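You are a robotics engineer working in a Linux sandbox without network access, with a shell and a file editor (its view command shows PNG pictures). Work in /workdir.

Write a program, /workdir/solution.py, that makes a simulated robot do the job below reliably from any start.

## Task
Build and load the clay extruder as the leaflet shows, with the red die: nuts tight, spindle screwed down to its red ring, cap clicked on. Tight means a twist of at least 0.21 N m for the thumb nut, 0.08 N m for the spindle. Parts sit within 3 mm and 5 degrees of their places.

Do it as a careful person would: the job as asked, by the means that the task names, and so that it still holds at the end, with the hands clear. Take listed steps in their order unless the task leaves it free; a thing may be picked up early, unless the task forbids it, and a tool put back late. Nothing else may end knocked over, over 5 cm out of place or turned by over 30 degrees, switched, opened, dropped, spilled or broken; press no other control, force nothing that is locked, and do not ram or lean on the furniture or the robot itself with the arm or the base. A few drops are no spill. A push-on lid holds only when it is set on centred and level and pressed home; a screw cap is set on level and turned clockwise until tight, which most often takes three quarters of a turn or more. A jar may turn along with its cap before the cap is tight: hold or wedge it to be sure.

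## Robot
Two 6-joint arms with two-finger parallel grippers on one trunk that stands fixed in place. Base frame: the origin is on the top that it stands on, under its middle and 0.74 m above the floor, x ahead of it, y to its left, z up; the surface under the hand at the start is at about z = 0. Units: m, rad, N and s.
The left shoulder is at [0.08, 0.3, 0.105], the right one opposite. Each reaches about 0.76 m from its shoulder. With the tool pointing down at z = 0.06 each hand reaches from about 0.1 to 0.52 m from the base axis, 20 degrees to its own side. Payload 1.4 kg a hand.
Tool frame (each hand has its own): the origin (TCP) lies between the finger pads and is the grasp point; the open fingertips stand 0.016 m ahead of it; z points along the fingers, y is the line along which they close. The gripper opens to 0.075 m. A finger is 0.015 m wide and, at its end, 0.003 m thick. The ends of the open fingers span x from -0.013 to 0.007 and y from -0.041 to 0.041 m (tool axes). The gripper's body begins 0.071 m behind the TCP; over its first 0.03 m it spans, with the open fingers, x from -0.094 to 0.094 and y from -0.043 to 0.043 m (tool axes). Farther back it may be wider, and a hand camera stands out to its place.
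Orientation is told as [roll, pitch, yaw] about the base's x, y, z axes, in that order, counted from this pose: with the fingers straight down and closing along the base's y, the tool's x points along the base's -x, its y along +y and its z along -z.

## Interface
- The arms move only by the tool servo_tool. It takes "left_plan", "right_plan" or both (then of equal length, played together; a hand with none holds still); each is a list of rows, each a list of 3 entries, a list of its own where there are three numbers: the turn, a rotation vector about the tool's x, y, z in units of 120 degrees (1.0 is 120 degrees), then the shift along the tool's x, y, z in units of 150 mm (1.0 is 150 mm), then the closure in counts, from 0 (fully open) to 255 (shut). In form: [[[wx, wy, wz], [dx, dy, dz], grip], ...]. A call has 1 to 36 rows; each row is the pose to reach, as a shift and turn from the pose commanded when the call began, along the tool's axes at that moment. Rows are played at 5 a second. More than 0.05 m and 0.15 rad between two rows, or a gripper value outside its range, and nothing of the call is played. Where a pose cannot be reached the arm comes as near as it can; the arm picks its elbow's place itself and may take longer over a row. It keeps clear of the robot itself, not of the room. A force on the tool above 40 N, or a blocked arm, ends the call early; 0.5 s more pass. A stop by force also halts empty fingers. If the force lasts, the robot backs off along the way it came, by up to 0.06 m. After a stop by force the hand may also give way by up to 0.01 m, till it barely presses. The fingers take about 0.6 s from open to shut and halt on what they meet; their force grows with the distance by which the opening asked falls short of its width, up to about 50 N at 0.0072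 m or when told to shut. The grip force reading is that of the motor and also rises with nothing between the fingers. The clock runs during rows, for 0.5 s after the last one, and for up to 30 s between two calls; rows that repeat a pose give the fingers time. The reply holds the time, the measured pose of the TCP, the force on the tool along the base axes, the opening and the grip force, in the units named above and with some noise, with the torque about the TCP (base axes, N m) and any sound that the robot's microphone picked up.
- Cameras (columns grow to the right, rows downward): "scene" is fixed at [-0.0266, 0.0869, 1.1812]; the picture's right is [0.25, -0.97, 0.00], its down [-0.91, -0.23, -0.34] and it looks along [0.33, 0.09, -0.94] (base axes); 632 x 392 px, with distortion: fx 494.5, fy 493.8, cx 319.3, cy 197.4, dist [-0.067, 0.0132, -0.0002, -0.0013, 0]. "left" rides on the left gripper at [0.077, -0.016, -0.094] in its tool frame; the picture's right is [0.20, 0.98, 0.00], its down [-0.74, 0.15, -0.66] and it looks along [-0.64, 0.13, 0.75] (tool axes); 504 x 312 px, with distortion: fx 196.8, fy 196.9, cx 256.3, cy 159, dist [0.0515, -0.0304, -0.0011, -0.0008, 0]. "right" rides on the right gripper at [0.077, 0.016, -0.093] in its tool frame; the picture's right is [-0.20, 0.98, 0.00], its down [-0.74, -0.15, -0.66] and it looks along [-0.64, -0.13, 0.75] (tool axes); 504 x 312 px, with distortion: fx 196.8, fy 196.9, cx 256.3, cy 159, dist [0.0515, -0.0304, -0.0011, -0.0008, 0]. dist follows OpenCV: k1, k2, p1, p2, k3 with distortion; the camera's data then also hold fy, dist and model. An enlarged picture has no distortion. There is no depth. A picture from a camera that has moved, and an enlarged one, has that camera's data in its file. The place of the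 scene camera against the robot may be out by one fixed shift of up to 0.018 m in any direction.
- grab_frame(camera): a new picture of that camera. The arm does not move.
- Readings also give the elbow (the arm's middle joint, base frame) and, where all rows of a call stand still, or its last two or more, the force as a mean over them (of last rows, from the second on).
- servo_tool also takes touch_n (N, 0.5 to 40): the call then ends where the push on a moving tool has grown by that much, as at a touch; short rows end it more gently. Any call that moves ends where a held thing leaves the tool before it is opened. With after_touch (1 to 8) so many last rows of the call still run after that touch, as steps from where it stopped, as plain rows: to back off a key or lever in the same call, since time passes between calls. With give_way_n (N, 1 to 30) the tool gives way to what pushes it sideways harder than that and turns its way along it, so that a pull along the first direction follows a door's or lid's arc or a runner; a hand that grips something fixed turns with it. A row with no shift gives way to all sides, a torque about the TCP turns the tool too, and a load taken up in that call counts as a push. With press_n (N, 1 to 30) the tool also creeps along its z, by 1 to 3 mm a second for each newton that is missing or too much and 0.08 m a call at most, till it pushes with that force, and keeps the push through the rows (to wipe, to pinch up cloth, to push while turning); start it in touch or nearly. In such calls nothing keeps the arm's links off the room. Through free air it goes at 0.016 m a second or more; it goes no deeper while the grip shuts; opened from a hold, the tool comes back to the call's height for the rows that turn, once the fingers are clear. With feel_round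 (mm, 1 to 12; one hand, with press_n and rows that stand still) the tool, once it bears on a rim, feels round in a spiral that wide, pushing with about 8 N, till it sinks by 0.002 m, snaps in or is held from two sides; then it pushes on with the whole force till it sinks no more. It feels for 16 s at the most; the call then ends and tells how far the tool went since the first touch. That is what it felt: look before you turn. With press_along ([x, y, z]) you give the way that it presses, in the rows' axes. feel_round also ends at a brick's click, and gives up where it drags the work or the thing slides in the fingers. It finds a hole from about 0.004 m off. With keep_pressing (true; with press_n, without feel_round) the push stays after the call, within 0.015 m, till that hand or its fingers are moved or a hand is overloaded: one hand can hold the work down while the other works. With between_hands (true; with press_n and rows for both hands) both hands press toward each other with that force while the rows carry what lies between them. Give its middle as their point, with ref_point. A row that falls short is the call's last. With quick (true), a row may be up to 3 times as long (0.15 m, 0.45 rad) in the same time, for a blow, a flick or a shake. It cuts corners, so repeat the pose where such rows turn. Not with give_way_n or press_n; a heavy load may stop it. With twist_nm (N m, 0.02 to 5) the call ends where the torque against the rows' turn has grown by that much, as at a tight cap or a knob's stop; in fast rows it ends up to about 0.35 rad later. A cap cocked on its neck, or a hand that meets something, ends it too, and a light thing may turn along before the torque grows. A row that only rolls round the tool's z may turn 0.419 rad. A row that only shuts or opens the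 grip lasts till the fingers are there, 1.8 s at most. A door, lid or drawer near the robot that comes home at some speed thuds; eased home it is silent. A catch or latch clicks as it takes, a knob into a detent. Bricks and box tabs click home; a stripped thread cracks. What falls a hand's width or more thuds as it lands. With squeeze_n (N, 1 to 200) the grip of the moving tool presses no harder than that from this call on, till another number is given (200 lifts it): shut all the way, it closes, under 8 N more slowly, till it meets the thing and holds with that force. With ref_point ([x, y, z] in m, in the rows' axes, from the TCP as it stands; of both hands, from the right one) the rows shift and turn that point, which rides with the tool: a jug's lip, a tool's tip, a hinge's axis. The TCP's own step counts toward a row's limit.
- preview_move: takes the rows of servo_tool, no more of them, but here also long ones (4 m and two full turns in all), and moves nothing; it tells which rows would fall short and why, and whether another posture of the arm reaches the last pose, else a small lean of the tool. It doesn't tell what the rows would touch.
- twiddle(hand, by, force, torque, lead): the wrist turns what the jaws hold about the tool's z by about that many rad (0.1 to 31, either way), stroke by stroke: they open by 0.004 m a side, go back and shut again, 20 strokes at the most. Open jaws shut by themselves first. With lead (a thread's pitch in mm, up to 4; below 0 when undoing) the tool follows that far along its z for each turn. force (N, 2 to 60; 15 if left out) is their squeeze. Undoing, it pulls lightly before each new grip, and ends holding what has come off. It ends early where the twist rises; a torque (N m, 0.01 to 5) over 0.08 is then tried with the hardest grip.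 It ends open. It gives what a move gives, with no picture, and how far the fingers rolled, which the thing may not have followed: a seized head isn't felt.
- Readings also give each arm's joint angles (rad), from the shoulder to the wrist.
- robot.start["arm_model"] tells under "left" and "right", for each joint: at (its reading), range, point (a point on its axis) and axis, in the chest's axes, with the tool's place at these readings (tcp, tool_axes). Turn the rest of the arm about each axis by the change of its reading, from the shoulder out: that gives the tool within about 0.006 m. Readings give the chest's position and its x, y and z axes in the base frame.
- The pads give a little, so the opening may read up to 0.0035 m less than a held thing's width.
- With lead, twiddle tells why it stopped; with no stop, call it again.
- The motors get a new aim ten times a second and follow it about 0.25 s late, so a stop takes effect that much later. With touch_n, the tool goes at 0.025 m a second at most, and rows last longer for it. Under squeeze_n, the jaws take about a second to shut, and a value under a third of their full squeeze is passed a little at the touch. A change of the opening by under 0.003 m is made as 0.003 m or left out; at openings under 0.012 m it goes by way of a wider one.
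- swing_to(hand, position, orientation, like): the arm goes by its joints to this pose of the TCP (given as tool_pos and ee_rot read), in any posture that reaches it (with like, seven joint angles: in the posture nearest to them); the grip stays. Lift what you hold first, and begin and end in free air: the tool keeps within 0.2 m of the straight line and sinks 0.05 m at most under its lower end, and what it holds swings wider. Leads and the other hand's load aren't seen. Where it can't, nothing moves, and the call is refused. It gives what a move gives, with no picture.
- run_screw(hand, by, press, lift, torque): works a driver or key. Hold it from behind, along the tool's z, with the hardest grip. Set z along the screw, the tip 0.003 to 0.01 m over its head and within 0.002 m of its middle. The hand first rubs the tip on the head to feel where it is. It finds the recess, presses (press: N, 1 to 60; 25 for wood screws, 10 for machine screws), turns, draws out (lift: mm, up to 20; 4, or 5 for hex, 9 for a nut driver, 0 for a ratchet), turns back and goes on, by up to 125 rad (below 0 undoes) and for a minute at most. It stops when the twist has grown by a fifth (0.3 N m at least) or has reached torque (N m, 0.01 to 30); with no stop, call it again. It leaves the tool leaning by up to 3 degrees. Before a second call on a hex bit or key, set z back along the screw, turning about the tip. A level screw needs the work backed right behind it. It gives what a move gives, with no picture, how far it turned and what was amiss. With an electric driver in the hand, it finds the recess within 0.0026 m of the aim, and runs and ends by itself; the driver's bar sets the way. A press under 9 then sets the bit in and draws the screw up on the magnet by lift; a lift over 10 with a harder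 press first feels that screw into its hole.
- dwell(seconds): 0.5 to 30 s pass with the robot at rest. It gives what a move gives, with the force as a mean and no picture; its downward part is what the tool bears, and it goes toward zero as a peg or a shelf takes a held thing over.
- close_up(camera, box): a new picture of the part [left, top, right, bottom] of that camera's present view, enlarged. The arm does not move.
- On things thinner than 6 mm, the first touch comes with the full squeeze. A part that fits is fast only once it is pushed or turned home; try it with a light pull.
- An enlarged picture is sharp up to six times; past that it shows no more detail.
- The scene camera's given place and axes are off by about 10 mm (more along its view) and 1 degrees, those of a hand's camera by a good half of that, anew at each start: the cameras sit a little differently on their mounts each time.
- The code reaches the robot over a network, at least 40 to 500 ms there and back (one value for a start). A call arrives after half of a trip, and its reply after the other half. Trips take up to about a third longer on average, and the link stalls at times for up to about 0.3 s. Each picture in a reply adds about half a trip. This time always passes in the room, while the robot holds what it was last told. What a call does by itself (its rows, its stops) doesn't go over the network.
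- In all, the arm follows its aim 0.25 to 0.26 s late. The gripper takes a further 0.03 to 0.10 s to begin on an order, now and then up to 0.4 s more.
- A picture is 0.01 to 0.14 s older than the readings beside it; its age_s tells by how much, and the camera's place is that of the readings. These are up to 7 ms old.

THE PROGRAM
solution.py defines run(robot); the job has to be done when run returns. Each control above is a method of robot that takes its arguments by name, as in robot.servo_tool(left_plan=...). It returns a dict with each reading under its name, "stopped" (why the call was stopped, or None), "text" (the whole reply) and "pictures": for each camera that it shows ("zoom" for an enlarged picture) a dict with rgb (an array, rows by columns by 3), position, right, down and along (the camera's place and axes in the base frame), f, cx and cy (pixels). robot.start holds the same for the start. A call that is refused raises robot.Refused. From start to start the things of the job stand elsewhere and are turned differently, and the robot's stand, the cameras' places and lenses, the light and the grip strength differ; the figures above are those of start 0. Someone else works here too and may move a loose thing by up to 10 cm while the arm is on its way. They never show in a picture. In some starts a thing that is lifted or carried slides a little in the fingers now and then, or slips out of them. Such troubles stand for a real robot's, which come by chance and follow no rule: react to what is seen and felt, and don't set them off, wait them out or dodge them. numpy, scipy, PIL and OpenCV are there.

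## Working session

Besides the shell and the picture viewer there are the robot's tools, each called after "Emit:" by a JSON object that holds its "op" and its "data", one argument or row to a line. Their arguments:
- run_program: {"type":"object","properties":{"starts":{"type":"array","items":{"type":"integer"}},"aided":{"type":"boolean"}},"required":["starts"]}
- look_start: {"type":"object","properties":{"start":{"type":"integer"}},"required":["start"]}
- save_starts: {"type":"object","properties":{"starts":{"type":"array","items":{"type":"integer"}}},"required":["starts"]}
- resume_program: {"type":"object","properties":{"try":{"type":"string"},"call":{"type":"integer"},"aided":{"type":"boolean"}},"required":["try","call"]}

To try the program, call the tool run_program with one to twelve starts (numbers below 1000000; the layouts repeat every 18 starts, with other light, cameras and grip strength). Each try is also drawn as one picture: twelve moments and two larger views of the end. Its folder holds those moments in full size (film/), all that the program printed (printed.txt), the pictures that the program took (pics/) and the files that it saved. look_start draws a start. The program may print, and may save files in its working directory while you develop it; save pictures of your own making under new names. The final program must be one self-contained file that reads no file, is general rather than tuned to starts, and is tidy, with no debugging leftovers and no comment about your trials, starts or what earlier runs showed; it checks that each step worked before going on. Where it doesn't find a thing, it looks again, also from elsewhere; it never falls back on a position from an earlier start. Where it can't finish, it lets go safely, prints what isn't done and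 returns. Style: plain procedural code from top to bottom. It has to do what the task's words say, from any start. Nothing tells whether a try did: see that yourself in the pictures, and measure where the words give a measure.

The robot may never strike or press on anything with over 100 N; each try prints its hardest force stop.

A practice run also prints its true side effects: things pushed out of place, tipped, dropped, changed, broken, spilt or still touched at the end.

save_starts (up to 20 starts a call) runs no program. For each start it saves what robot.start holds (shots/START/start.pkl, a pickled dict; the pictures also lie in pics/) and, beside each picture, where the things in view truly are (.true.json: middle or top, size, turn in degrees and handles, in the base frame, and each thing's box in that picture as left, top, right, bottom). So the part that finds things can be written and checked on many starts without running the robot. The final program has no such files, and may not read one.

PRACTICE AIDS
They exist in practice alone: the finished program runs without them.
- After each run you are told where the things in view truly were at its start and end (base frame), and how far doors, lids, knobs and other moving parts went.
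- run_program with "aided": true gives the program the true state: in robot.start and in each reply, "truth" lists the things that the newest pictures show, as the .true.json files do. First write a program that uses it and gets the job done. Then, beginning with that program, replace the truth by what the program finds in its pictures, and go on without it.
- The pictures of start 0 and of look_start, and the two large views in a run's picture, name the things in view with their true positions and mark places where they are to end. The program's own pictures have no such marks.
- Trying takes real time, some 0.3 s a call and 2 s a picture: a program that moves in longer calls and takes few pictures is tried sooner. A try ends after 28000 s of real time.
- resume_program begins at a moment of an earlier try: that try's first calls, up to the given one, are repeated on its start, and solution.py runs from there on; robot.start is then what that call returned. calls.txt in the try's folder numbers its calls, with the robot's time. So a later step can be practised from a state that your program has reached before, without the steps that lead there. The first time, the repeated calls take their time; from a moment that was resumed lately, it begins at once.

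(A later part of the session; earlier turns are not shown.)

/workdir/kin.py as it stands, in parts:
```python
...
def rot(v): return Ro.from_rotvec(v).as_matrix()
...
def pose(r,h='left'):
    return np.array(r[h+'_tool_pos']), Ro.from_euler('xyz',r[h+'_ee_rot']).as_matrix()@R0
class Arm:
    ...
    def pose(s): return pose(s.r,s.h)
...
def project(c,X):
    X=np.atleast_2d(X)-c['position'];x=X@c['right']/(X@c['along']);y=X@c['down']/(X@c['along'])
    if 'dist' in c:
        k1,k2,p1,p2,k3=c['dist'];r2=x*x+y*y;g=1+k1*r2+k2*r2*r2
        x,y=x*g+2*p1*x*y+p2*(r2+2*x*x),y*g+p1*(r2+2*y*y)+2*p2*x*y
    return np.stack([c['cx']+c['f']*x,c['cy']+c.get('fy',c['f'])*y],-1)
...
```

View /tmp/m.png

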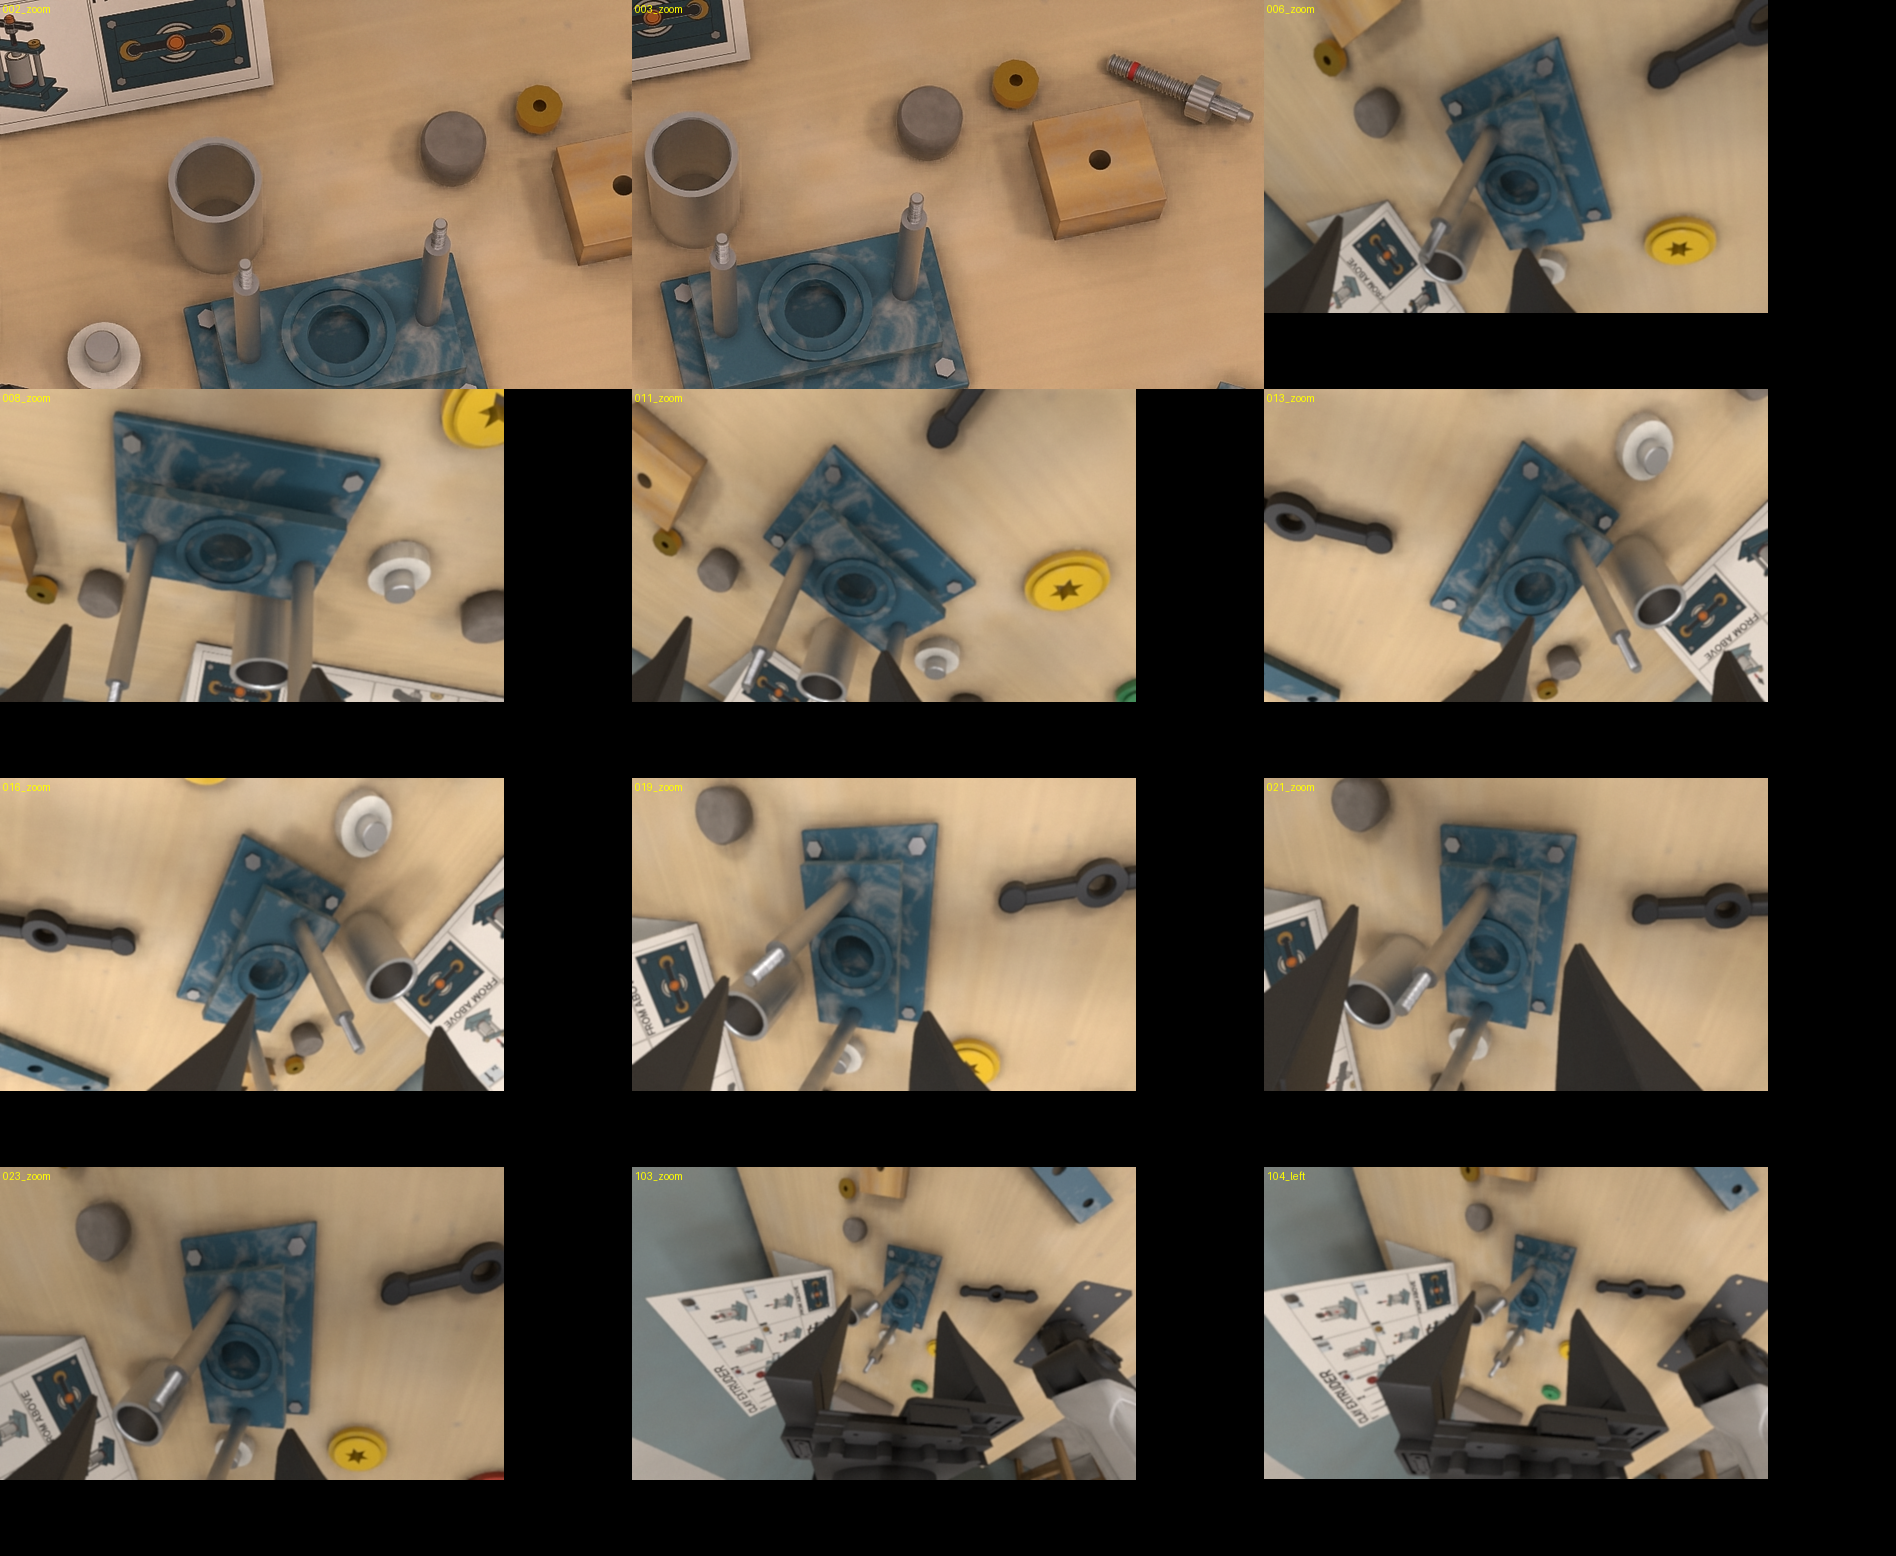

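```bash
cd /workdir; cat > solution.py <<'E'
import sys,pickle;sys.path.insert(0,'/workdir')
from kin import *
def run(robot):
    T=robot.start['truth'];c=robot.start['pictures']['scene']
    if isinstance(T,dict): T=T['things']
    log=[];seen=set()
    blk=[t for t in T if t['name']=='spindle block'][0]['centre']
    T=T+[dict(name='stand',centre=[.35,blk[1]+.2,.07],size=[.2,.2,.2],yaw=0)]
    for t in T:
        k=(t['name'],tuple(t['centre']))
        if k in seen or t['name'] in('leaflet','bagged clay','long ware board'): continue
        seen.add(k)
        u=project(c,t['centre'])[0];w=33 if t['name']!='stand' else 58
        box=[int(u[0]-w),int(u[1]-w),int(u[0]+w),int(u[1]+w)]
        if min(box)<0 or box[2]>632 or box[3]>392: continue
        log.append((t,robot.close_up(camera='scene',box=box)['pictures']['zoom']))
    pickle.dump(log,open('log.pkl','wb'))
E
python3 - <<'E'
import sys;sys.path.insert(0,'/workdir')
from kin import *
import pickle
for s in range(18):
  d=pickle.load(open(f'/workdir/shots/{s}/start.pkl','rb'))
  o=[]
  for h in ['left','right']:
    p,R=pose(d,h);c=d['pictures'][h]
    o+=[R.T@(c['position']-p),R.T@c['along']]
  print(s,*o)
E
```

```text
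0 [ 0.078  -0.015  -0.0932] [-0.6427  0.134   0.7543] [ 0.077   0.0162 -0.093 ] [-0.6438 -0.1344  0.7534]
1 [ 0.0763 -0.0155 -0.0929] [-0.6435  0.133   0.7538] [ 0.0776  0.0153 -0.0927] [-0.6431 -0.1345  0.7539]
2 [ 0.075  -0.0149 -0.0909] [-0.6436  0.132   0.7539] [ 0.0775  0.0152 -0.0929] [-0.6443 -0.1329  0.7531]
3 [ 0.0788 -0.0151 -0.0927] [-0.6423  0.1311  0.7552] [ 0.0766  0.0162 -0.0928] [-0.6414 -0.1341  0.7554]
4 [ 0.0819 -0.0156 -0.0892] [-0.6426  0.1341  0.7544] [ 0.077   0.0157 -0.0927] [-0.6431 -0.1335  0.754 ]
5 [ 0.078  -0.0151 -0.0929] [-0.6426  0.1319  0.7548] [ 0.0769  0.0162 -0.093 ] [-0.6413 -0.1335  0.7556]
6 [ 0.0775 -0.015  -0.0931] [-0.6427  0.1319  0.7548] [ 0.0772  0.0158 -0.093 ] [-0.6423 -0.135   0.7544]
7 [ 0.0776 -0.0148 -0.0928] [-0.6436  0.1343  0.7535] [ 0.0769  0.0161 -0.0932] [-0.6429 -0.133   0.7544]
8 [ 0.0762 -0.0164 -0.0929] [-0.6421  0.1328  0.755 ] [ 0.0781  0.0158 -0.0932] [-0.643  -0.1339  0.7541]
9 [ 0.0764 -0.0157 -0.0929] [-0.6434  0.1318  0.7541] [ 0.0775  0.0158 -0.0928] [-0.6432 -0.1344  0.7538]
10 [ 0.0777 -0.0169 -0.0931] [-0.6441  0.1336  0.7532] [ 0.0779  0.0161 -0.0929] [-0.6441 -0.1334  0.7532]
11 [ 0.0783 -0.0171 -0.093 ] [-0.6439  0.1361  0.7529] [ 0.0777  0.0165 -0.0931] [-0.6437 -0.1304  0.754 ]
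12 [ 0.0769 -0.0169 -0.0929] [-0.6427  0.1341  0.7542] [ 0.0785  0.0159 -0.0931] [-0.6429 -0.1331  0.7542]
13 [ 0.0768 -0.0172 -0.0929] [-0.645   0.1333  0.7525] [ 0.0782  0.0158 -0.0927] [-0.6445 -0.1329  0.7529]
14 [ 0.0761 -0.0158 -0.0924] [-0.6439  0.1347  0.7532] [ 0.0778  0.0155 -0.0928] [-0.6438 -0.1318  0.7537]
15 [ 0.0764 -0.0159 -0.093 ] [-0.6426  0.1318  0.7547] [ 0.0776  0.0156 -0.0928] [-0.6429 -0.1324  0.7544]
16 [ 0.0778 -0.0152 -0.0929] [-0.6433  0.1338  0.754 ] [ 0.0773  0.016  -0.093 ] [-0.6438 -0.1334  0.7534]
17 [ 0.0769 -0.0151 -0.093 ] [-0.6418  0.1331  0.7554] [ 0.0768  0.0157 -0.0929] [-0.6417 -0.1338  0.7552]
```

Emit:
{"op": "run_program", "data": {
  "starts": [7,9,12,14,15,16],
  "aided": true
}}

```text
start 7: the program ran to its end; ended at 10 s after 14 calls; force stops 0; side effects: none; picture: runs/008_start7/film.png
truly, at the start (base frame, m): strap die middle [0.232, 0.298, 0.008], turned -24.0 degrees; extruder barrel middle [0.149, 0.429, 0.043], turned 46.0 degrees; clay slug middle [0.473, 0.282, 0.015], turned -59.0 degrees; clay slug middle [0.362, 0.603, 0.015], turned -4.0 degrees; piston middle [0.463, 0.561, 0.018], turned 74.0 degrees; crosshead middle [0.158, 0.078, 0.007], turned -6.0 degrees; wing handle middle [0.207, 0.179, 0.009], turned -36.0 degrees; thumb nut middle [0.464, 0.361, 0.008], turned 102.0 degrees; thumb nut middle [0.311, 0.169, 0.008], turned 78.0 degrees; spindle middle [0.524, 0.174, 0.013], turned 5.0 degrees; lock cap middle [0.274, 0.073, 0.009], turned 115.0 degrees; long ware board middle [0.48, -0.2, 0.006], turned -88.0 degrees; star die middle [0.255, 0.43, 0.008], turned -70.0 degrees; spindle block middle [0.425, 0.1, 0.017], turned -90.0 degrees; leaflet middle [0.636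, 0.525, 0.133], turned -89.0 degrees; coil die middle [0.265, 0.61, 0.008], turned -70.0 degrees
truly, at the end (base frame, m): strap die middle [0.232, 0.298, 0.008], turned -24.0 degrees; extruder barrel middle [0.149, 0.429, 0.043], turned 46.0 degrees; clay slug middle [0.473, 0.282, 0.015], turned -59.0 degrees; clay slug middle [0.362, 0.603, 0.015], turned -4.0 degrees; piston middle [0.463, 0.561, 0.018], turned 74.0 degrees; crosshead middle [0.158, 0.078, 0.007], turned -6.0 degrees; wing handle middle [0.207, 0.179, 0.009], turned -36.0 degrees; thumb nut middle [0.464, 0.361, 0.008], turned 102.0 degrees; thumb nut middle [0.311, 0.169, 0.008], turned 78.0 degrees; spindle middle [0.524, 0.174, 0.013], turned 5.0 degrees; lock cap middle [0.274, 0.073, 0.009], turned 115.0 degrees; long ware board middle [0.48, -0.2, 0.006], turned -88.0 degrees; star die middle [0.255, 0.43, 0.008], turned -70.0 degrees; spindle block middle [0.425, 0.1, 0.017], turned -90.0 degrees; leaflet middle [0.636, 0.525, 0.133], turned -89.0 degrees; coil die middle [0.265, 0.61, 0.008], turned -70.0 degrees

start 9: the program ran to its end; ended at 3 s after 14 calls; force stops 0; side effects: none; picture: runs/008_start9/film.png
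truly, at the start (base frame, m): strap die middle [0.128, -0.181, 0.008], turned -101.0 degrees; extruder barrel middle [0.46, -0.029, 0.043], turned -121.0 degrees; clay slug middle [0.387, -0.328, 0.015], turned -174.0 degrees; clay slug middle [0.483, -0.123, 0.015], turned 48.0 degrees; piston middle [0.492, 0.104, 0.018], turned 69.0 degrees; crosshead middle [0.243, -0.415, 0.007], turned -177.0 degrees; wing handle middle [0.25, -0.334, 0.009], turned -173.0 degrees; thumb nut middle [0.306, -0.519, 0.008], turned 103.0 degrees; thumb nut middle [0.194, -0.527, 0.008], turned -15.0 degrees; spindle middle [0.535, -0.468, 0.012], turned 82.0 degrees; lock cap middle [0.462, -0.245, 0.009], turned 155.0 degrees; bagged clay middle [0.45, 0.35, 0.043], turned -94.0 degrees; coil die middle [0.265, 0.11, 0.008], turned -70.0 degrees; spindle block middle [0.425, -0.4, 0.017], turned -90.0 degrees; leaflet middle [0.649, 0.008, 0.133], turned -88.0 degrees; long ware board middle [0.48, -0.7, 0.006], turned -88.0 degrees
truly, at the end (base frame, m): strap die middle [0.128, -0.181, 0.008], turned -101.0 degrees; extruder barrel middle [0.46, -0.029, 0.043], turned -121.0 degrees; clay slug middle [0.387, -0.328, 0.015], turned -174.0 degrees; clay slug middle [0.483, -0.123, 0.015], turned 48.0 degrees; piston middle [0.492, 0.104, 0.018], turned 69.0 degrees; crosshead middle [0.243, -0.415, 0.007], turned -177.0 degrees; wing handle middle [0.25, -0.334, 0.009], turned -173.0 degrees; thumb nut middle [0.306, -0.519, 0.008], turned 103.0 degrees; thumb nut middle [0.194, -0.527, 0.008], turned -15.0 degrees; spindle middle [0.535, -0.468, 0.012], turned 82.0 degrees; lock cap middle [0.462, -0.245, 0.009], turned 155.0 degrees; bagged clay middle [0.45, 0.35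, 0.043], turned -94.0 degrees; coil die middle [0.265, 0.11, 0.008], turned -70.0 degrees; spindle block middle [0.425, -0.4, 0.017], turned -90.0 degrees; leaflet middle [0.649, 0.008, 0.133], turned -88.0 degrees; long ware board middle [0.48, -0.7, 0.006], turned -88.0 degrees

start 12: the program ran to its end; ended at 4 s after 14 calls; force stops 0; side effects: none; picture: runs/008_start12/film.png
truly, at the start (base frame, m): strap die middle [0.483, -0.017, 0.008], turned 48.0 degrees; extruder barrel middle [0.484, -0.222, 0.043], turned 3.0 degrees; clay slug middle [0.147, -0.166, 0.015], turned -173.0 degrees; clay slug middle [0.378, 0.034, 0.015], turned -164.0 degrees; piston middle [0.458, 0.12, 0.018], turned 149.0 degrees; crosshead middle [0.319, -0.527, 0.007], turned 155.0 degrees; wing handle middle [0.175, 0.039, 0.009], turned 176.0 degrees; thumb nut middle [0.316, -0.358, 0.008], turned 152.0 degrees; thumb nut middle [0.171, -0.427, 0.008], turned 63.0 degrees; spindle middle [0.201, -0.301, 0.012], turned -112.0 degrees; lock cap middle [0.222, -0.43, 0.009], turned 137.0 degrees; bagged clay middle [0.45, 0.35, 0.043], turned -94.0 degrees; coil die middle [0.265, 0.11, 0.008], turned -70.0 degrees; spindle block middle [0.425, -0.4, 0.017], turned -90.0 degrees; long ware board middle [0.48, -0.7, 0.006], turned -88.0 degrees; leaflet middle [0.656, -0.023, 0.133], turned -92.0 degrees
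truly, at the end (base frame, m): strap die middle [0.483, -0.017, 0.008], turned 48.0 degrees; extruder barrel middle [0.484, -0.222, 0.043], turned 3.0 degrees; clay slug middle [0.147, -0.166, 0.015], turned -173.0 degrees; clay slug middle [0.378, 0.034, 0.015], turned -164.0 degrees; piston middle [0.458, 0.12, 0.018], turned 149.0 degrees; crosshead middle [0.319, -0.527, 0.007], turned 155.0 degrees; wing handle middle [0.175, 0.039, 0.009], turned 176.0 degrees; thumb nut middle [0.316, -0.358, 0.008], turned 152.0 degrees; thumb nut middle [0.171, -0.427, 0.008], turned 63.0 degrees; spindle middle [0.201, -0.301, 0.012], turned -112.0 degrees; lock cap middle [0.222, -0.43, 0.009], turned 137.0 degrees; bagged clay middle [0.45, 0.35, 0.043], turned -94.0 degrees; coil die middle [0.265, 0.11, 0.008], turned -70.0 degrees; spindle block middle [0.425, -0.4, 0.017], turned -90.0 degrees; long ware board middle [0.48, -0.7, 0.006], turned -88.0 degrees; leaflet middle [0.656, -0.023, 0.133], turned -92.0 degrees

start 14: the program ran to its end; ended at 6 s after 15 calls; force stops 0; side effects: none; picture: runs/008_start14/film.png
truly, at the start (base frame, m): strap die middle [0.107, 0.486, 0.008], turned 138.0 degrees; extruder barrel middle [0.448, 0.677, 0.043], turned 93.0 degrees; clay slug middle [0.442, 0.433, 0.015], turned 99.0 degrees; clay slug middle [0.167, 0.4, 0.015], turned 68.0 degrees; piston middle [0.38, 0.533, 0.018], turned -66.0 degrees; crosshead middle [0.52, 0.183, 0.007], turned 68.0 degrees; wing handle middle [0.199, 0.187, 0.009], turned -178.0 degrees; thumb nut middle [0.389, -0.023, 0.008], turned -86.0 degrees; thumb nut middle [0.348, 0.145, 0.008], turned 101.0 degrees; spindle middle [0.308, 0.067, 0.012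], turned -148.0 degrees; lock cap middle [0.202, 0.089, 0.009], turned -104.0 degrees; coil die middle [0.265, 0.61, 0.008], turned -70.0 degrees; long ware board middle [0.48, -0.2, 0.006], turned -88.0 degrees; star die middle [0.255, 0.43, 0.008], turned -70.0 degrees; bagged clay middle [0.45, 0.85, 0.043], turned -94.0 degrees; spindle block middle [0.425, 0.1, 0.017], turned -90.0 degrees
truly, at the end (base frame, m): strap die middle [0.107, 0.486, 0.008], turned 138.0 degrees; extruder barrel middle [0.448, 0.677, 0.043], turned 93.0 degrees; clay slug middle [0.442, 0.433, 0.015], turned 99.0 degrees; clay slug middle [0.167, 0.4, 0.015], turned 68.0 degrees; piston middle [0.38, 0.533, 0.018], turned -66.0 degrees; crosshead middle [0.52, 0.183, 0.007], turned 68.0 degrees; wing handle middle [0.199, 0.187, 0.009], turned -178.0 degrees; thumb nut middle [0.389, -0.023, 0.008], turned -86.0 degrees; thumb nut middle [0.348, 0.145, 0.008], turned 101.0 degrees; spindle middle [0.308, 0.067, 0.012], turned -148.0 degrees; lock cap middle [0.202, 0.089, 0.009], turned -104.0 degrees; coil die middle [0.265, 0.61, 0.008], turned -70.0 degrees; long ware board middle [0.48, -0.2, 0.006], turned -88.0 degrees; star die middle [0.255, 0.43, 0.008], turned -70.0 degrees; bagged clay middle [0.45, 0.85, 0.043], turned -94.0 degrees; spindle block middle [0.425, 0.1, 0.017], turned -90.0 degrees

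start 15: the program ran to its end; ended at 3 s after 14 calls; force stops 0; side effects: none; picture: runs/008_start15/film.png
truly, at the start (base frame, m): strap die middle [0.363, -0.001, 0.008], turned -88.0 degrees; extruder barrel middle [0.376, 0.085, 0.043], turned 176.0 degrees; clay slug middle [0.148, -0.104, 0.015], turned 0.0 degrees; clay slug middle [0.13, 0.008, 0.015], turned 66.0 degrees; piston middle [0.48, -0.135, 0.018], turned -110.0 degrees; crosshead middle [0.52, -0.318, 0.007], turned 167.0 degrees; wing handle middle [0.216, -0.223, 0.009], turned 107.0 degrees; thumb nut middle [0.268, 0.005, 0.008], turned -78.0 degrees; thumb nut middle [0.513, -0.231, 0.008], turned -116.0 degrees; spindle middle [0.28, -0.458, 0.013], turned 111.0 degrees; lock cap middle [0.205, -0.407, 0.009], turned -134.0 degrees; bagged clay middle [0.45, 0.35, 0.043], turned -94.0 degrees; coil die middle [0.265, 0.11, 0.008], turned -70.0 degrees; spindle block middle [0.425, -0.4, 0.017], turned -90.0 degrees; leaflet middle [0.652, 0.024, 0.133], turned -93.0 degrees; long ware board middle [0.48, -0.7, 0.006], turned -88.0 degrees
truly, at the end (base frame, m): strap die middle [0.363, -0.001, 0.008], turned -88.0 degrees; extruder barrel middle [0.376, 0.085, 0.043], turned 176.0 degrees; clay slug middle [0.148, -0.104, 0.015], turned 0.0 degrees; clay slug middle [0.13, 0.008, 0.015], turned 66.0 degrees; piston middle [0.48, -0.135, 0.018], turned -110.0 degrees; crosshead middle [0.52, -0.318, 0.007], turned 167.0 degrees; wing handle middle [0.216, -0.223, 0.009], turned 107.0 degrees; thumb nut middle [0.268, 0.005, 0.008], turned -78.0 degrees; thumb nut middle [0.513, -0.231, 0.008], turned -116.0 degrees; spindle middle [0.28, -0.458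, 0.013], turned 111.0 degrees; lock cap middle [0.205, -0.407, 0.009], turned -134.0 degrees; bagged clay middle [0.45, 0.35, 0.043], turned -94.0 degrees; coil die middle [0.265, 0.11, 0.008], turned -70.0 degrees; spindle block middle [0.425, -0.4, 0.017], turned -90.0 degrees; leaflet middle [0.652, 0.024, 0.133], turned -93.0 degrees; long ware board middle [0.48, -0.7, 0.006], turned -88.0 degrees

start 16: the program ran to its end; ended at 2 s after 15 calls; force stops 0; side effects: none; picture: runs/008_start16/film.png
truly, at the start (base frame, m): strap die middle [0.353, -0.037, 0.008], turned 9.0 degrees; extruder barrel middle [0.461, -0.154, 0.043], turned 165.0 degrees; clay slug middle [0.332, -0.458, 0.015], turned -102.0 degrees; clay slug middle [0.408, 0.035, 0.015], turned 102.0 degrees; piston middle [0.133, -0.186, 0.018], turned 85.0 degrees; crosshead middle [0.292, -0.571, 0.007], turned 22.0 degrees; wing handle middle [0.209, -0.339, 0.009], turned -149.0 degrees; thumb nut middle [0.597, -0.413, 0.008], turned -58.0 degrees; thumb nut middle [0.495, -0.413, 0.008], turned 63.0 degrees; spindle middle [0.176, -0.473, 0.012], turned -167.0 degrees; lock cap middle [0.476, -0.29, 0.009], turned 135.0 degrees; bagged clay middle [0.45, 0.25, 0.043], turned -94.0 degrees; spindle block middle [0.425, -0.5, 0.017], turned -90.0 degrees; coil die middle [0.265, 0.01, 0.008], turned -70.0 degrees; star die middle [0.255, -0.17, 0.008], turned -70.0 degrees; long ware board middle [0.48, -0.8, 0.006], turned -88.0 degrees
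truly, at the end (base frame, m): strap die middle [0.353, -0.037, 0.008], turned 9.0 degrees; extruder barrel middle [0.461, -0.154, 0.043], turned 165.0 degrees; clay slug middle [0.332, -0.458, 0.015], turned -102.0 degrees; clay slug middle [0.408, 0.035, 0.015], turned 102.0 degrees; piston middle [0.133, -0.186, 0.018], turned 85.0 degrees; crosshead middle [0.292, -0.571, 0.007], turned 22.0 degrees; wing handle middle [0.209, -0.339, 0.009], turned -149.0 degrees; thumb nut middle [0.597, -0.413, 0.008], turned -58.0 degrees; thumb nut middle [0.495, -0.413, 0.008], turned 63.0 degrees; spindle middle [0.176, -0.473, 0.012], turned -167.0 degrees; lock cap middle [0.476, -0.29, 0.009], turned 135.0 degrees; bagged clay middle [0.45, 0.25, 0.043], turned -94.0 degrees; spindle block middle [0.425, -0.5, 0.017], turned -90.0 degrees; coil die middle [0.265, 0.01, 0.008], turned -70.0 degrees; star die middle [0.255, -0.17, 0.008], turned -70.0 degrees; long ware board middle [0.48, -0.8, 0.006], turned -88.0 degrees
```

```bash
cd /workdir
cat > /tmp/k.py <<'E'
import sys;sys.path.insert(0,'/workdir')
from kin import *
import pickle,cv2
# resample each zoom to 4 px/mm about the thing, with ticks every 10 mm
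tiles=[]
for s,names in [(7,['strap die','extruder barrel','clay slug','piston','thumb nut','lock cap']),(12,['strap die','extruder barrel','clay slug','piston','thumb nut','lock cap'])]:
  L=pickle.load(open(f'runs/008_start{s}/log.pkl','rb'))
  for n in names:
    t,z=[l for l in L if l[0]['name']==n][0]
    d=(np.array(t['centre'])-z['position'])@z['along'];k=d/z['f']*1000*3
    u=project(z,t['centre'])[0]
    M=np.array([[k,0,150-k*u[0]],[0,k,165-k*u[1]]])
    tiles.append(cv2.warpAffine(z['rgb'],M,(300,330),flags=cv2.INTER_CUBIC))
W=np.vstack([np.hstack(tiles[:6]),np.hstack(tiles[6:])])
rows=[]
for s,n in [(7,'spindle'),(12,'spindle'),(7,'wing handle'),(12,'wing handle'),(12,'crosshead'),(15,'wing handle')]:
    L=pickle.load(open(f'runs/008_start{s}/log.pkl','rb'))
    t,z=[l for l in L if l[0]['name']==n][0]
    d=(np.array(t['centre'])-z['position'])@z['along'];k=d/z['f']*1000*3.6
    u=project(z,t['centre'])[0]
    M=np.array([[k,0,300-k*u[0]],[0,k,230-k*u[1]]])
    rows.append(cv2.warpAffine(z['rgb'],M,(600,460),flags=cv2.INTER_CUBIC))
W=np.vstack([W,np.hstack(rows[:3]),np.hstack(rows[3:])])
cv2.imwrite('/tmp/m.png',W[:,:,::-1])
E
python3 /tmp/k.py
```

```text
(no output)
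```

View /tmp/m.png

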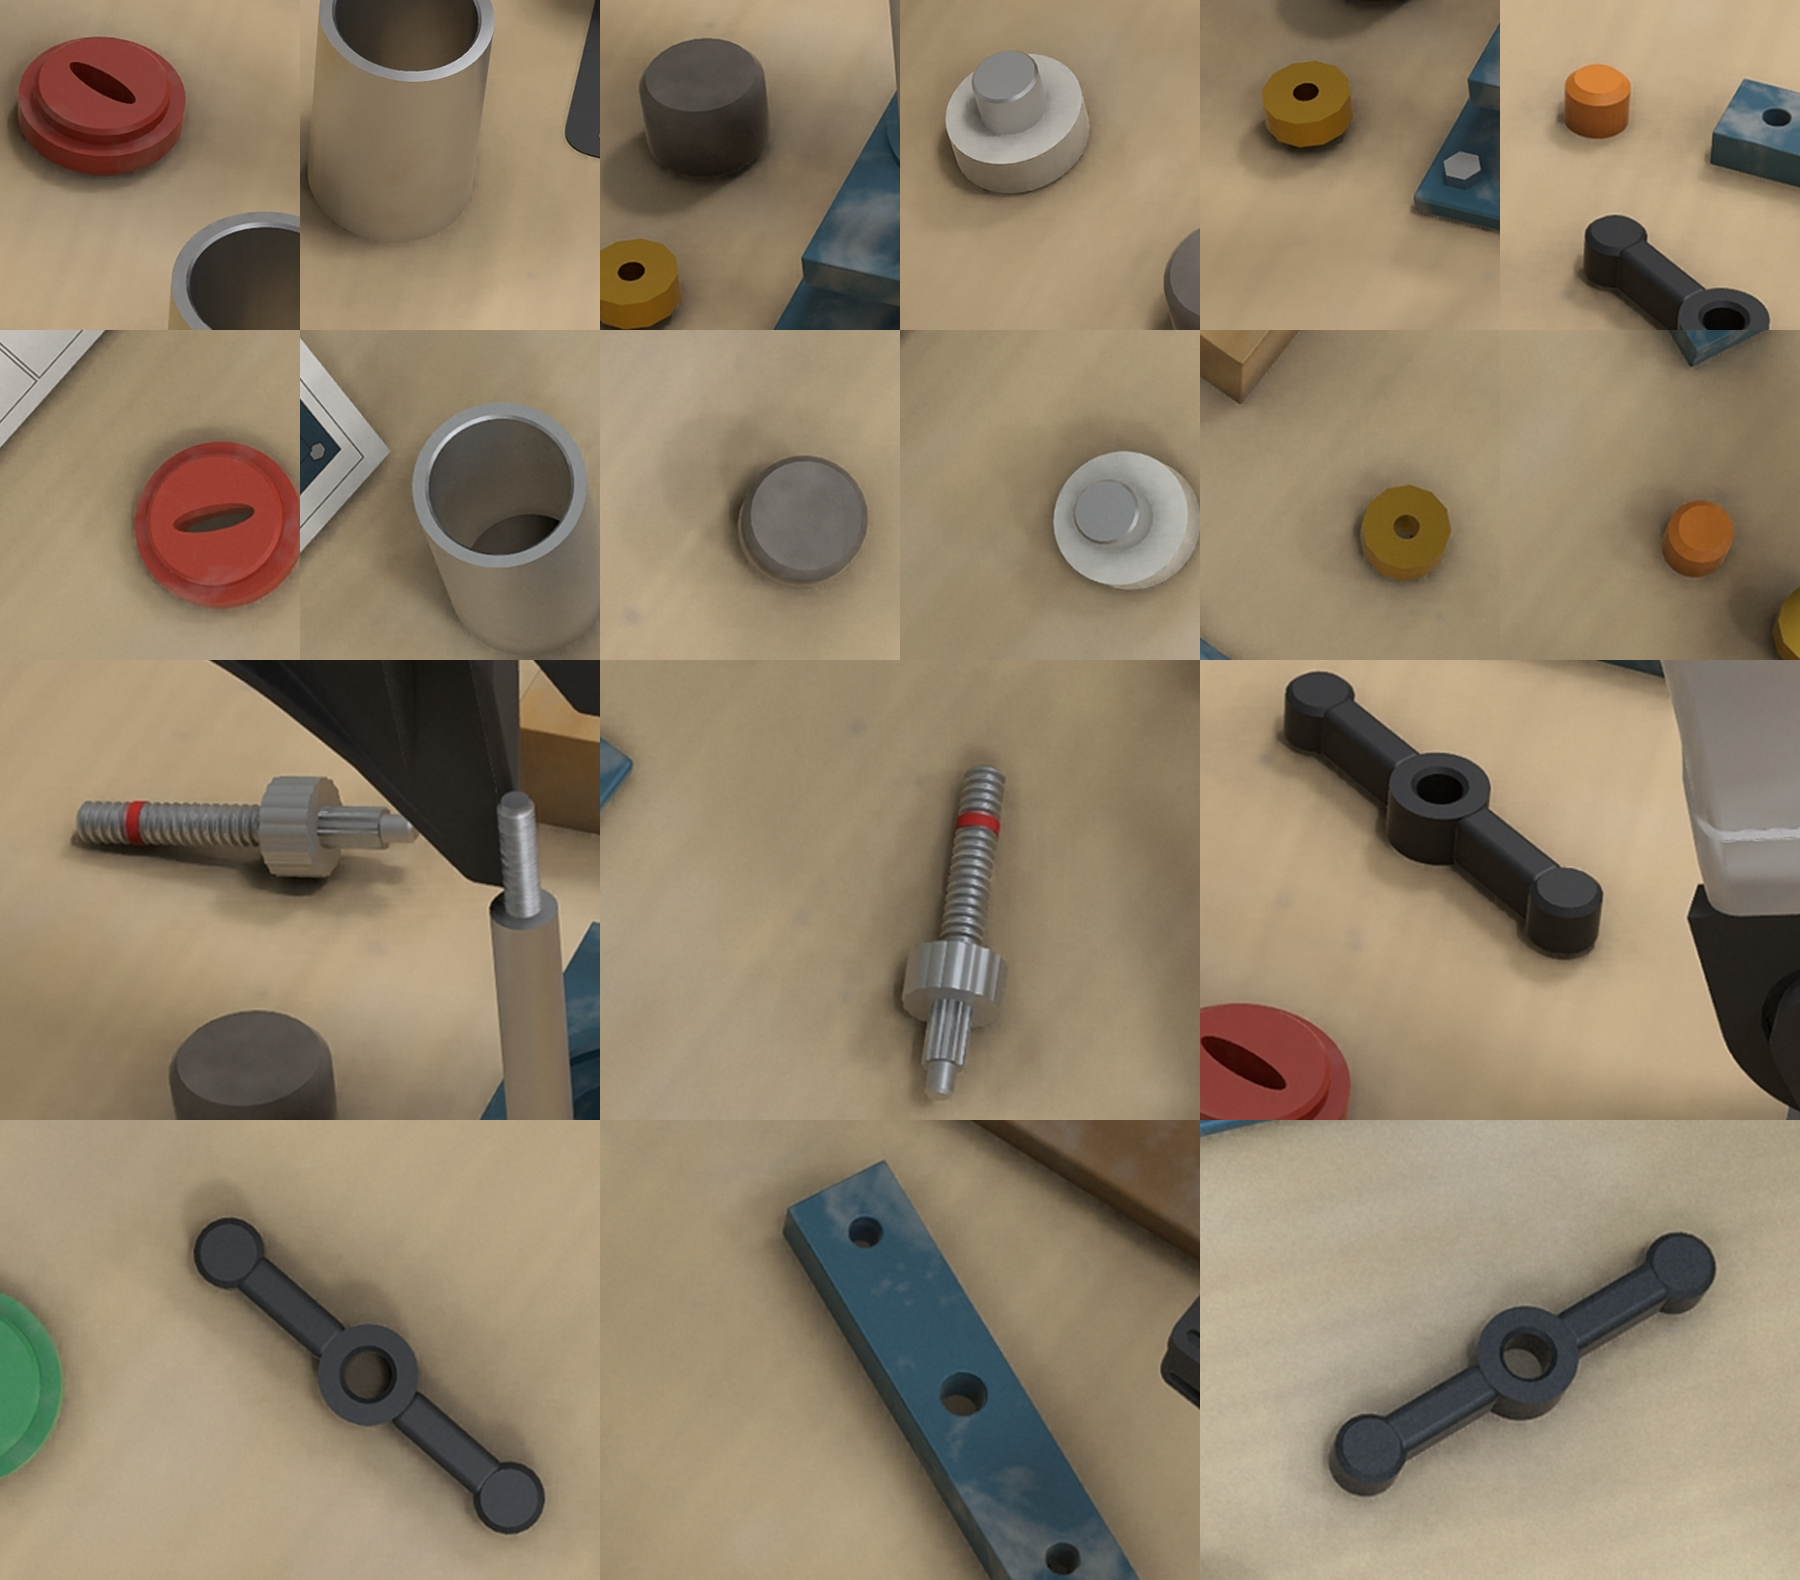

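```bash
cd /workdir; cat > /tmp/k.py <<'E'
import sys;sys.path.insert(0,'/workdir')
from kin import *
import pickle,cv2
tiles=[]
for s in [7,9,12,14,15,16]:
    L=pickle.load(open(f'runs/008_start{s}/log.pkl','rb'))
    t,z=L[-1]
    im=cv2.resize(z['rgb'][:,116:516],None,fx=1.5,fy=1.5,interpolation=cv2.INTER_CUBIC)
    tiles.append(im)
W=np.vstack([np.hstack(tiles[:3]),np.hstack(tiles[3:])])
cv2.imwrite('/tmp/m.png',W[:,:,::-1]);print(W.shape)
E
python3 /tmp/k.py
```

```text
(1168, 1800, 3)
```

View /tmp/m.png

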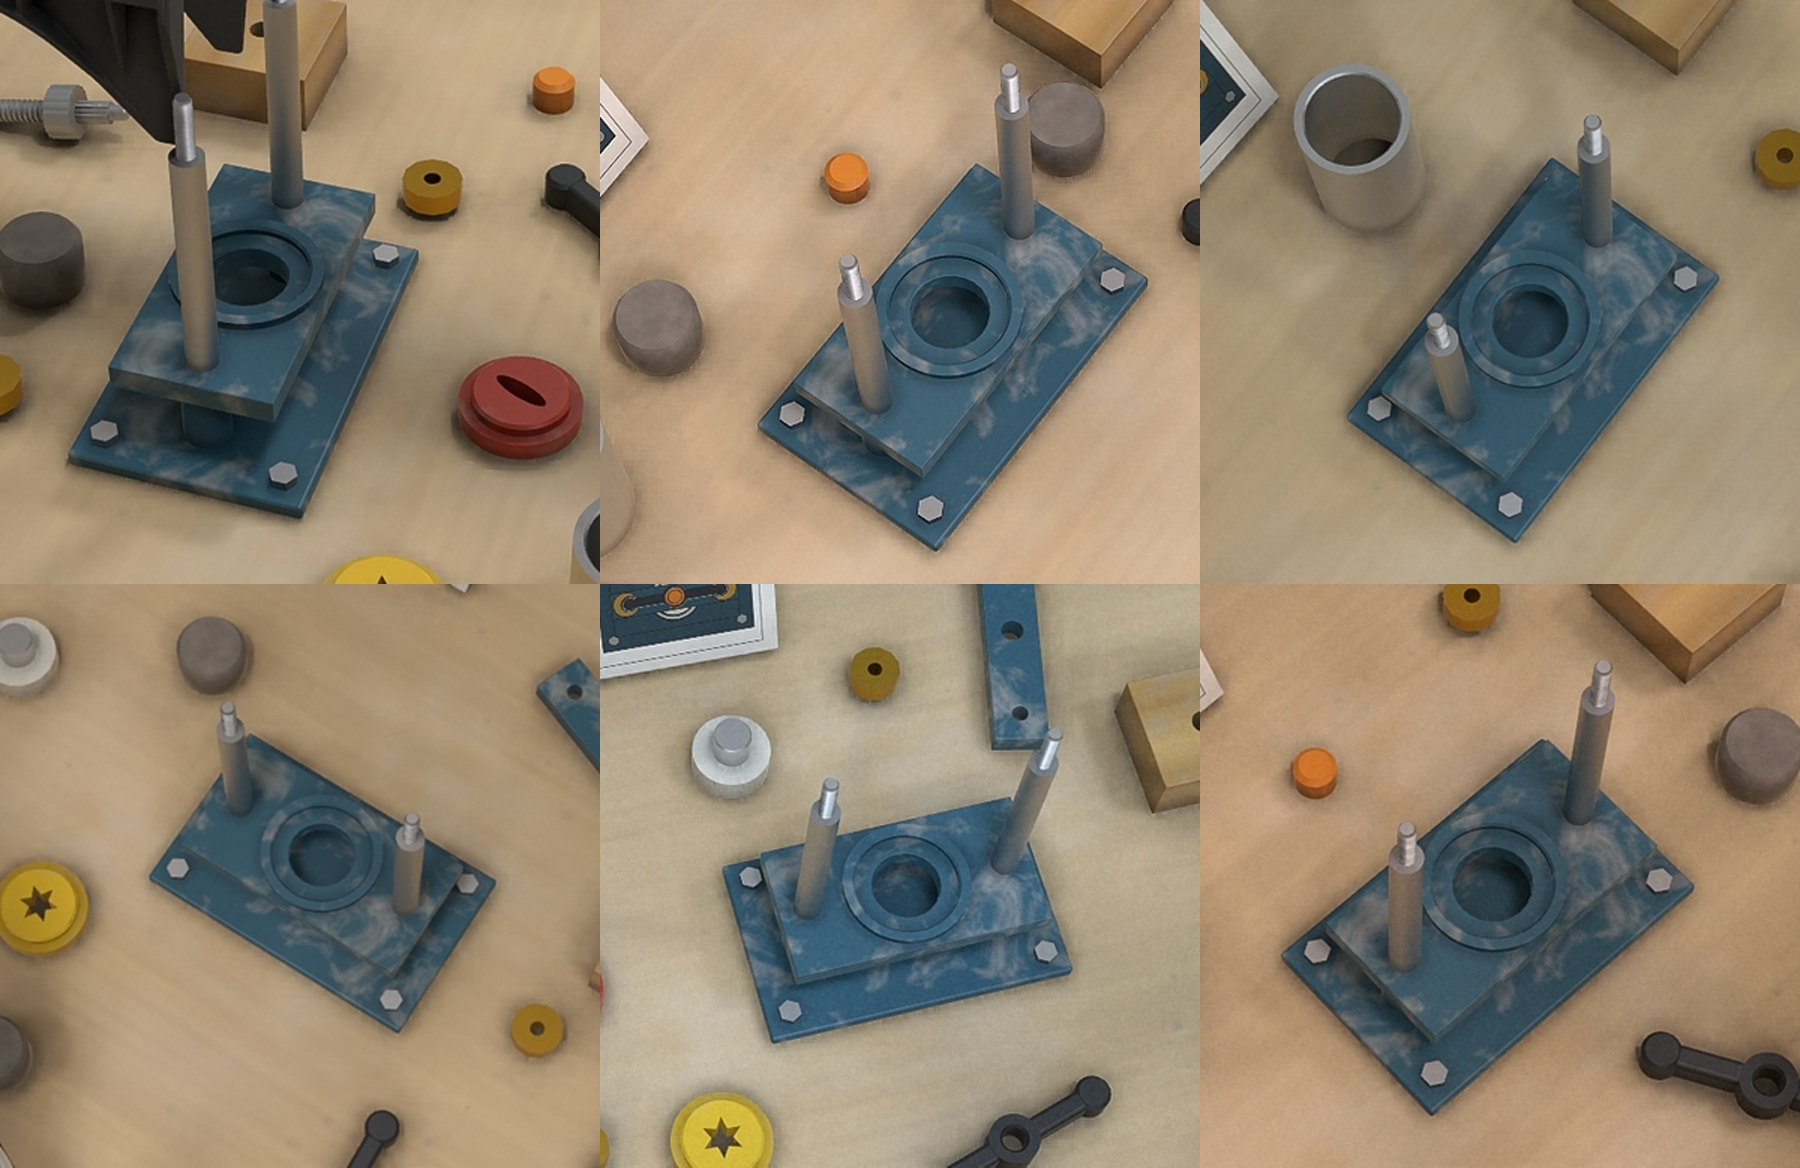

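```bash
cd /workdir; cat > /tmp/b.py <<'E'
import sys;sys.path.insert(0,'/workdir')
from kin import *
import pickle
from scipy.optimize import least_squares
obs={7:((0,0),dict(tp=(183,98),sp=(187,155),fp=(203,362),fm=(288,200),Tpp=(109,369),Tmp=(273,404),Tmm=(375,194),Tpm=(223,165),Ump=(273,419),Bpp=(69,455),Bmp=(302,511),Bmm=(418,249),Hpp=(104,430),Hmp=(283,473),Hmm=(386,253),r=(248,273))),
9:((600,0),dict(tp=(848,261),sp=(854,293),tm=(1009,70),sm=(1013,110),Tpp=(796,385),Tmp=(920,469),Tmm=(1103,242),Tpm=(976,164),Bpp=(758,425),Bmp=(937,545),Bmm=(1147,279),Hpp=(792,413),Hmp=(931,508),Hmm=(1113,279),r=(948,309))),
14:((0,584),dict(tp=(227,708),sp=(231,732),tm=(412,819),sm=(409,844),Tmp=(183,847),Tmm=(397,974),Tpm=(464,864),Tpp=(251,735),Bmp=(150,876),Bmm=(400,1028),Bpm=(496,881),Hmp=(178,868),Hmm=(391,999),Hpm=(467,883))),
15:((600,584),dict(tp=(831,784),sp=(825,815),tm=(1055,734),sm=(1044,767),Tpp=(761,852),Tmp=(797,976),Tmm=(1054,919),Tpm=(1008,798),Bpp=(724,867),Bmp=(774,1038),Bmm=(1072,967),Hpp=(751,877),Hmp=(790,1011),Hmm=(1045,950)))}
names='py top sh Tx Ty Tz Uz Bx By Hx Hy Hz rz'.split()
x0=[.055,.19,.16,.036,.072,.045,.035,.05,.085,.04,.072,.01,.048]
def P(k,g):
    s={'p':1,'m':-1}
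    if k=='r': return [0,0,g['rz']]
    if k[0] in 'tsf': return [0,s[k[1]]*g['py'],g[{'t':'top','s':'sh','f':'Tz'}[k[0]]]]
    n=k[0] if k[0]!='U' else 'T'
    return [s[k[1]]*g[n+'x'],s[k[2]]*g[n+'y'],g.get(k[0]+'z',.005)]
Z={s:pickle.load(open(f'runs/008_start{s}/log.pkl','rb'))[-1] for s in obs}
def res(x):
    g=dict(zip(names,x));r=[]
    for i,(s,(o,d)) in enumerate(obs.items()):
        t,z=Z[s];v=x[len(names)+6*i:][:6]
        for k,u in d.items():
            X=rot(v[3:])@P(k,g)+[.35,t['centre'][1],0]+v[:3]
            r+=list(project(z,X)[0]-((np.array(u)-o+.5)/1.5-.5+[116,0]))
        r+=list(v[:3]/.02)+list(v[3:5]/.015)
    r.append((g['py']-.055)*1e4)
    return np.array(r)
S=least_squares(res,np.r_[x0,np.zeros(24)])
print({n:round(v*1000,1) for n,v in zip(names,S.x)},np.std(S.fun));print(S.x[len(names):].reshape(-1,6))
E
python3 /tmp/b.py
```

```text
{'py': np.float64(55.0), 'top': np.float64(190.6), 'sh': np.float64(159.8), 'Tx': np.float64(37.0), 'Ty': np.float64(70.8), 'Tz': np.float64(48.0), 'Uz': np.float64(39.9), 'Bx': np.float64(52.9), 'By': np.float64(85.6), 'Hx': np.float64(41.2), 'Hy': np.float64(73.1), 'Hz': np.float64(10.8), 'rz': np.float64(51.0)} 0.829078657995944
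[[ 0.0253  0.0007  0.0265 -0.0054  0.0139  0.0075]
 [-0.0112 -0.0202 -0.0188  0.0005  0.0198 -0.0119]
 [ 0.0152 -0.0021  0.0346  0.0106 -0.0221 -0.0056]
 [ 0.0002 -0.0034  0.0137  0.0097 -0.0019 -0.0067]]
```

```bash
cd /workdir; cat > /tmp/c.py <<'E'
import sys;sys.path.insert(0,'/workdir')
from kin import *
import pickle,cv2
# colours by k-means in the middle of each zoom, scaled so that the table is (190,165,125)
acc={}
for s in [7,9,12,14,15,16]:
    L=pickle.load(open(f'runs/008_start{s}/log.pkl','rb'))
    tab=np.median(np.vstack([z['rgb'].reshape(-1,3)[::7] for t,z in L]),0);print(s,tab)
    for t,z in L:
        if t['name'] in ('stand',): continue
        im=z['rgb'].astype(float)/tab*[190,165,125]
        h,w=im.shape[:2]
        u=project(z,np.array(t['centre']))[0].astype(int)
        c=im[max(u[1]-130,0):u[1]+130,max(u[0]-130,0):u[0]+130].reshape(-1,3)
        f=np.log(c+10);ch=np.c_[f[:,0]-f[:,1],f[:,2]-f[:,1]]-[np.log(200/175),np.log(135/175)]
        m=np.linalg.norm(ch,axis=1)>.15
        if m.sum()>100: acc.setdefault(t['name'],[]).append(np.median(c[m],0).round())
for k,v in acc.items(): print(k,*[tuple(int(a) for a in x) for x in v])
E
python3 /tmp/c.py
```

```text
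7 [161. 141. 112.]
9 [187. 158. 127.]
12 [160. 143. 114.]
14 [170. 145. 113.]
15 [176. 164. 139.]
16 [178. 146. 113.]
strap die (150, 71, 60) (180, 81, 67) (185, 74, 57) (196, 192, 185) (178, 74, 58) (183, 73, 58)
extruder barrel (162, 157, 147) (169, 165, 154) (165, 162, 152) (97, 94, 87) (159, 155, 144) (164, 162, 152)
clay slug (93, 89, 77) (125, 116, 103) (111, 103, 95) (150, 132, 119) (132, 122, 111) (126, 117, 104) (108, 108, 98) (208, 204, 195) (131, 121, 107) (134, 124, 111) (121, 111, 96) (129, 119, 105)
piston (176, 171, 155) (195, 187, 169) (182, 175, 160) (180, 175, 158) (198, 189, 170) (216, 210, 192)
crosshead (162, 153, 138) (56, 84, 90) (61, 91, 101) (64, 91, 102) (62, 95, 104) (45, 46, 44)
wing handle (74, 74, 70) (56, 58, 56) (70, 70, 70) (74, 74, 72) (60, 61, 59) (59, 58, 55)
thumb nut (72, 85, 56) (94, 104, 92) (150, 113, 33) (64, 63, 45) (135, 102, 44) (163, 102, 37) (151, 113, 33) (163, 124, 86) (160, 121, 40) (178, 172, 156) (137, 102, 29) (149, 110, 31)
spindle (98, 90, 79) (134, 127, 118) (133, 126, 117) (165, 155, 149) (138, 132, 121) (79, 76, 72)
lock cap (77, 74, 68) (198, 131, 51) (129, 91, 38) (220, 135, 71) (136, 86, 40) (206, 132, 105)
star die (232, 190, 60) (179, 145, 44) (219, 179, 60)
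spindle block (93, 84, 76) (173, 138, 86) (167, 132, 82) (181, 145, 91) (171, 135, 84) (178, 140, 87)
coil die (81, 156, 100) (80, 151, 99) (87, 93, 84) (74, 145, 92) (81, 149, 97)
```

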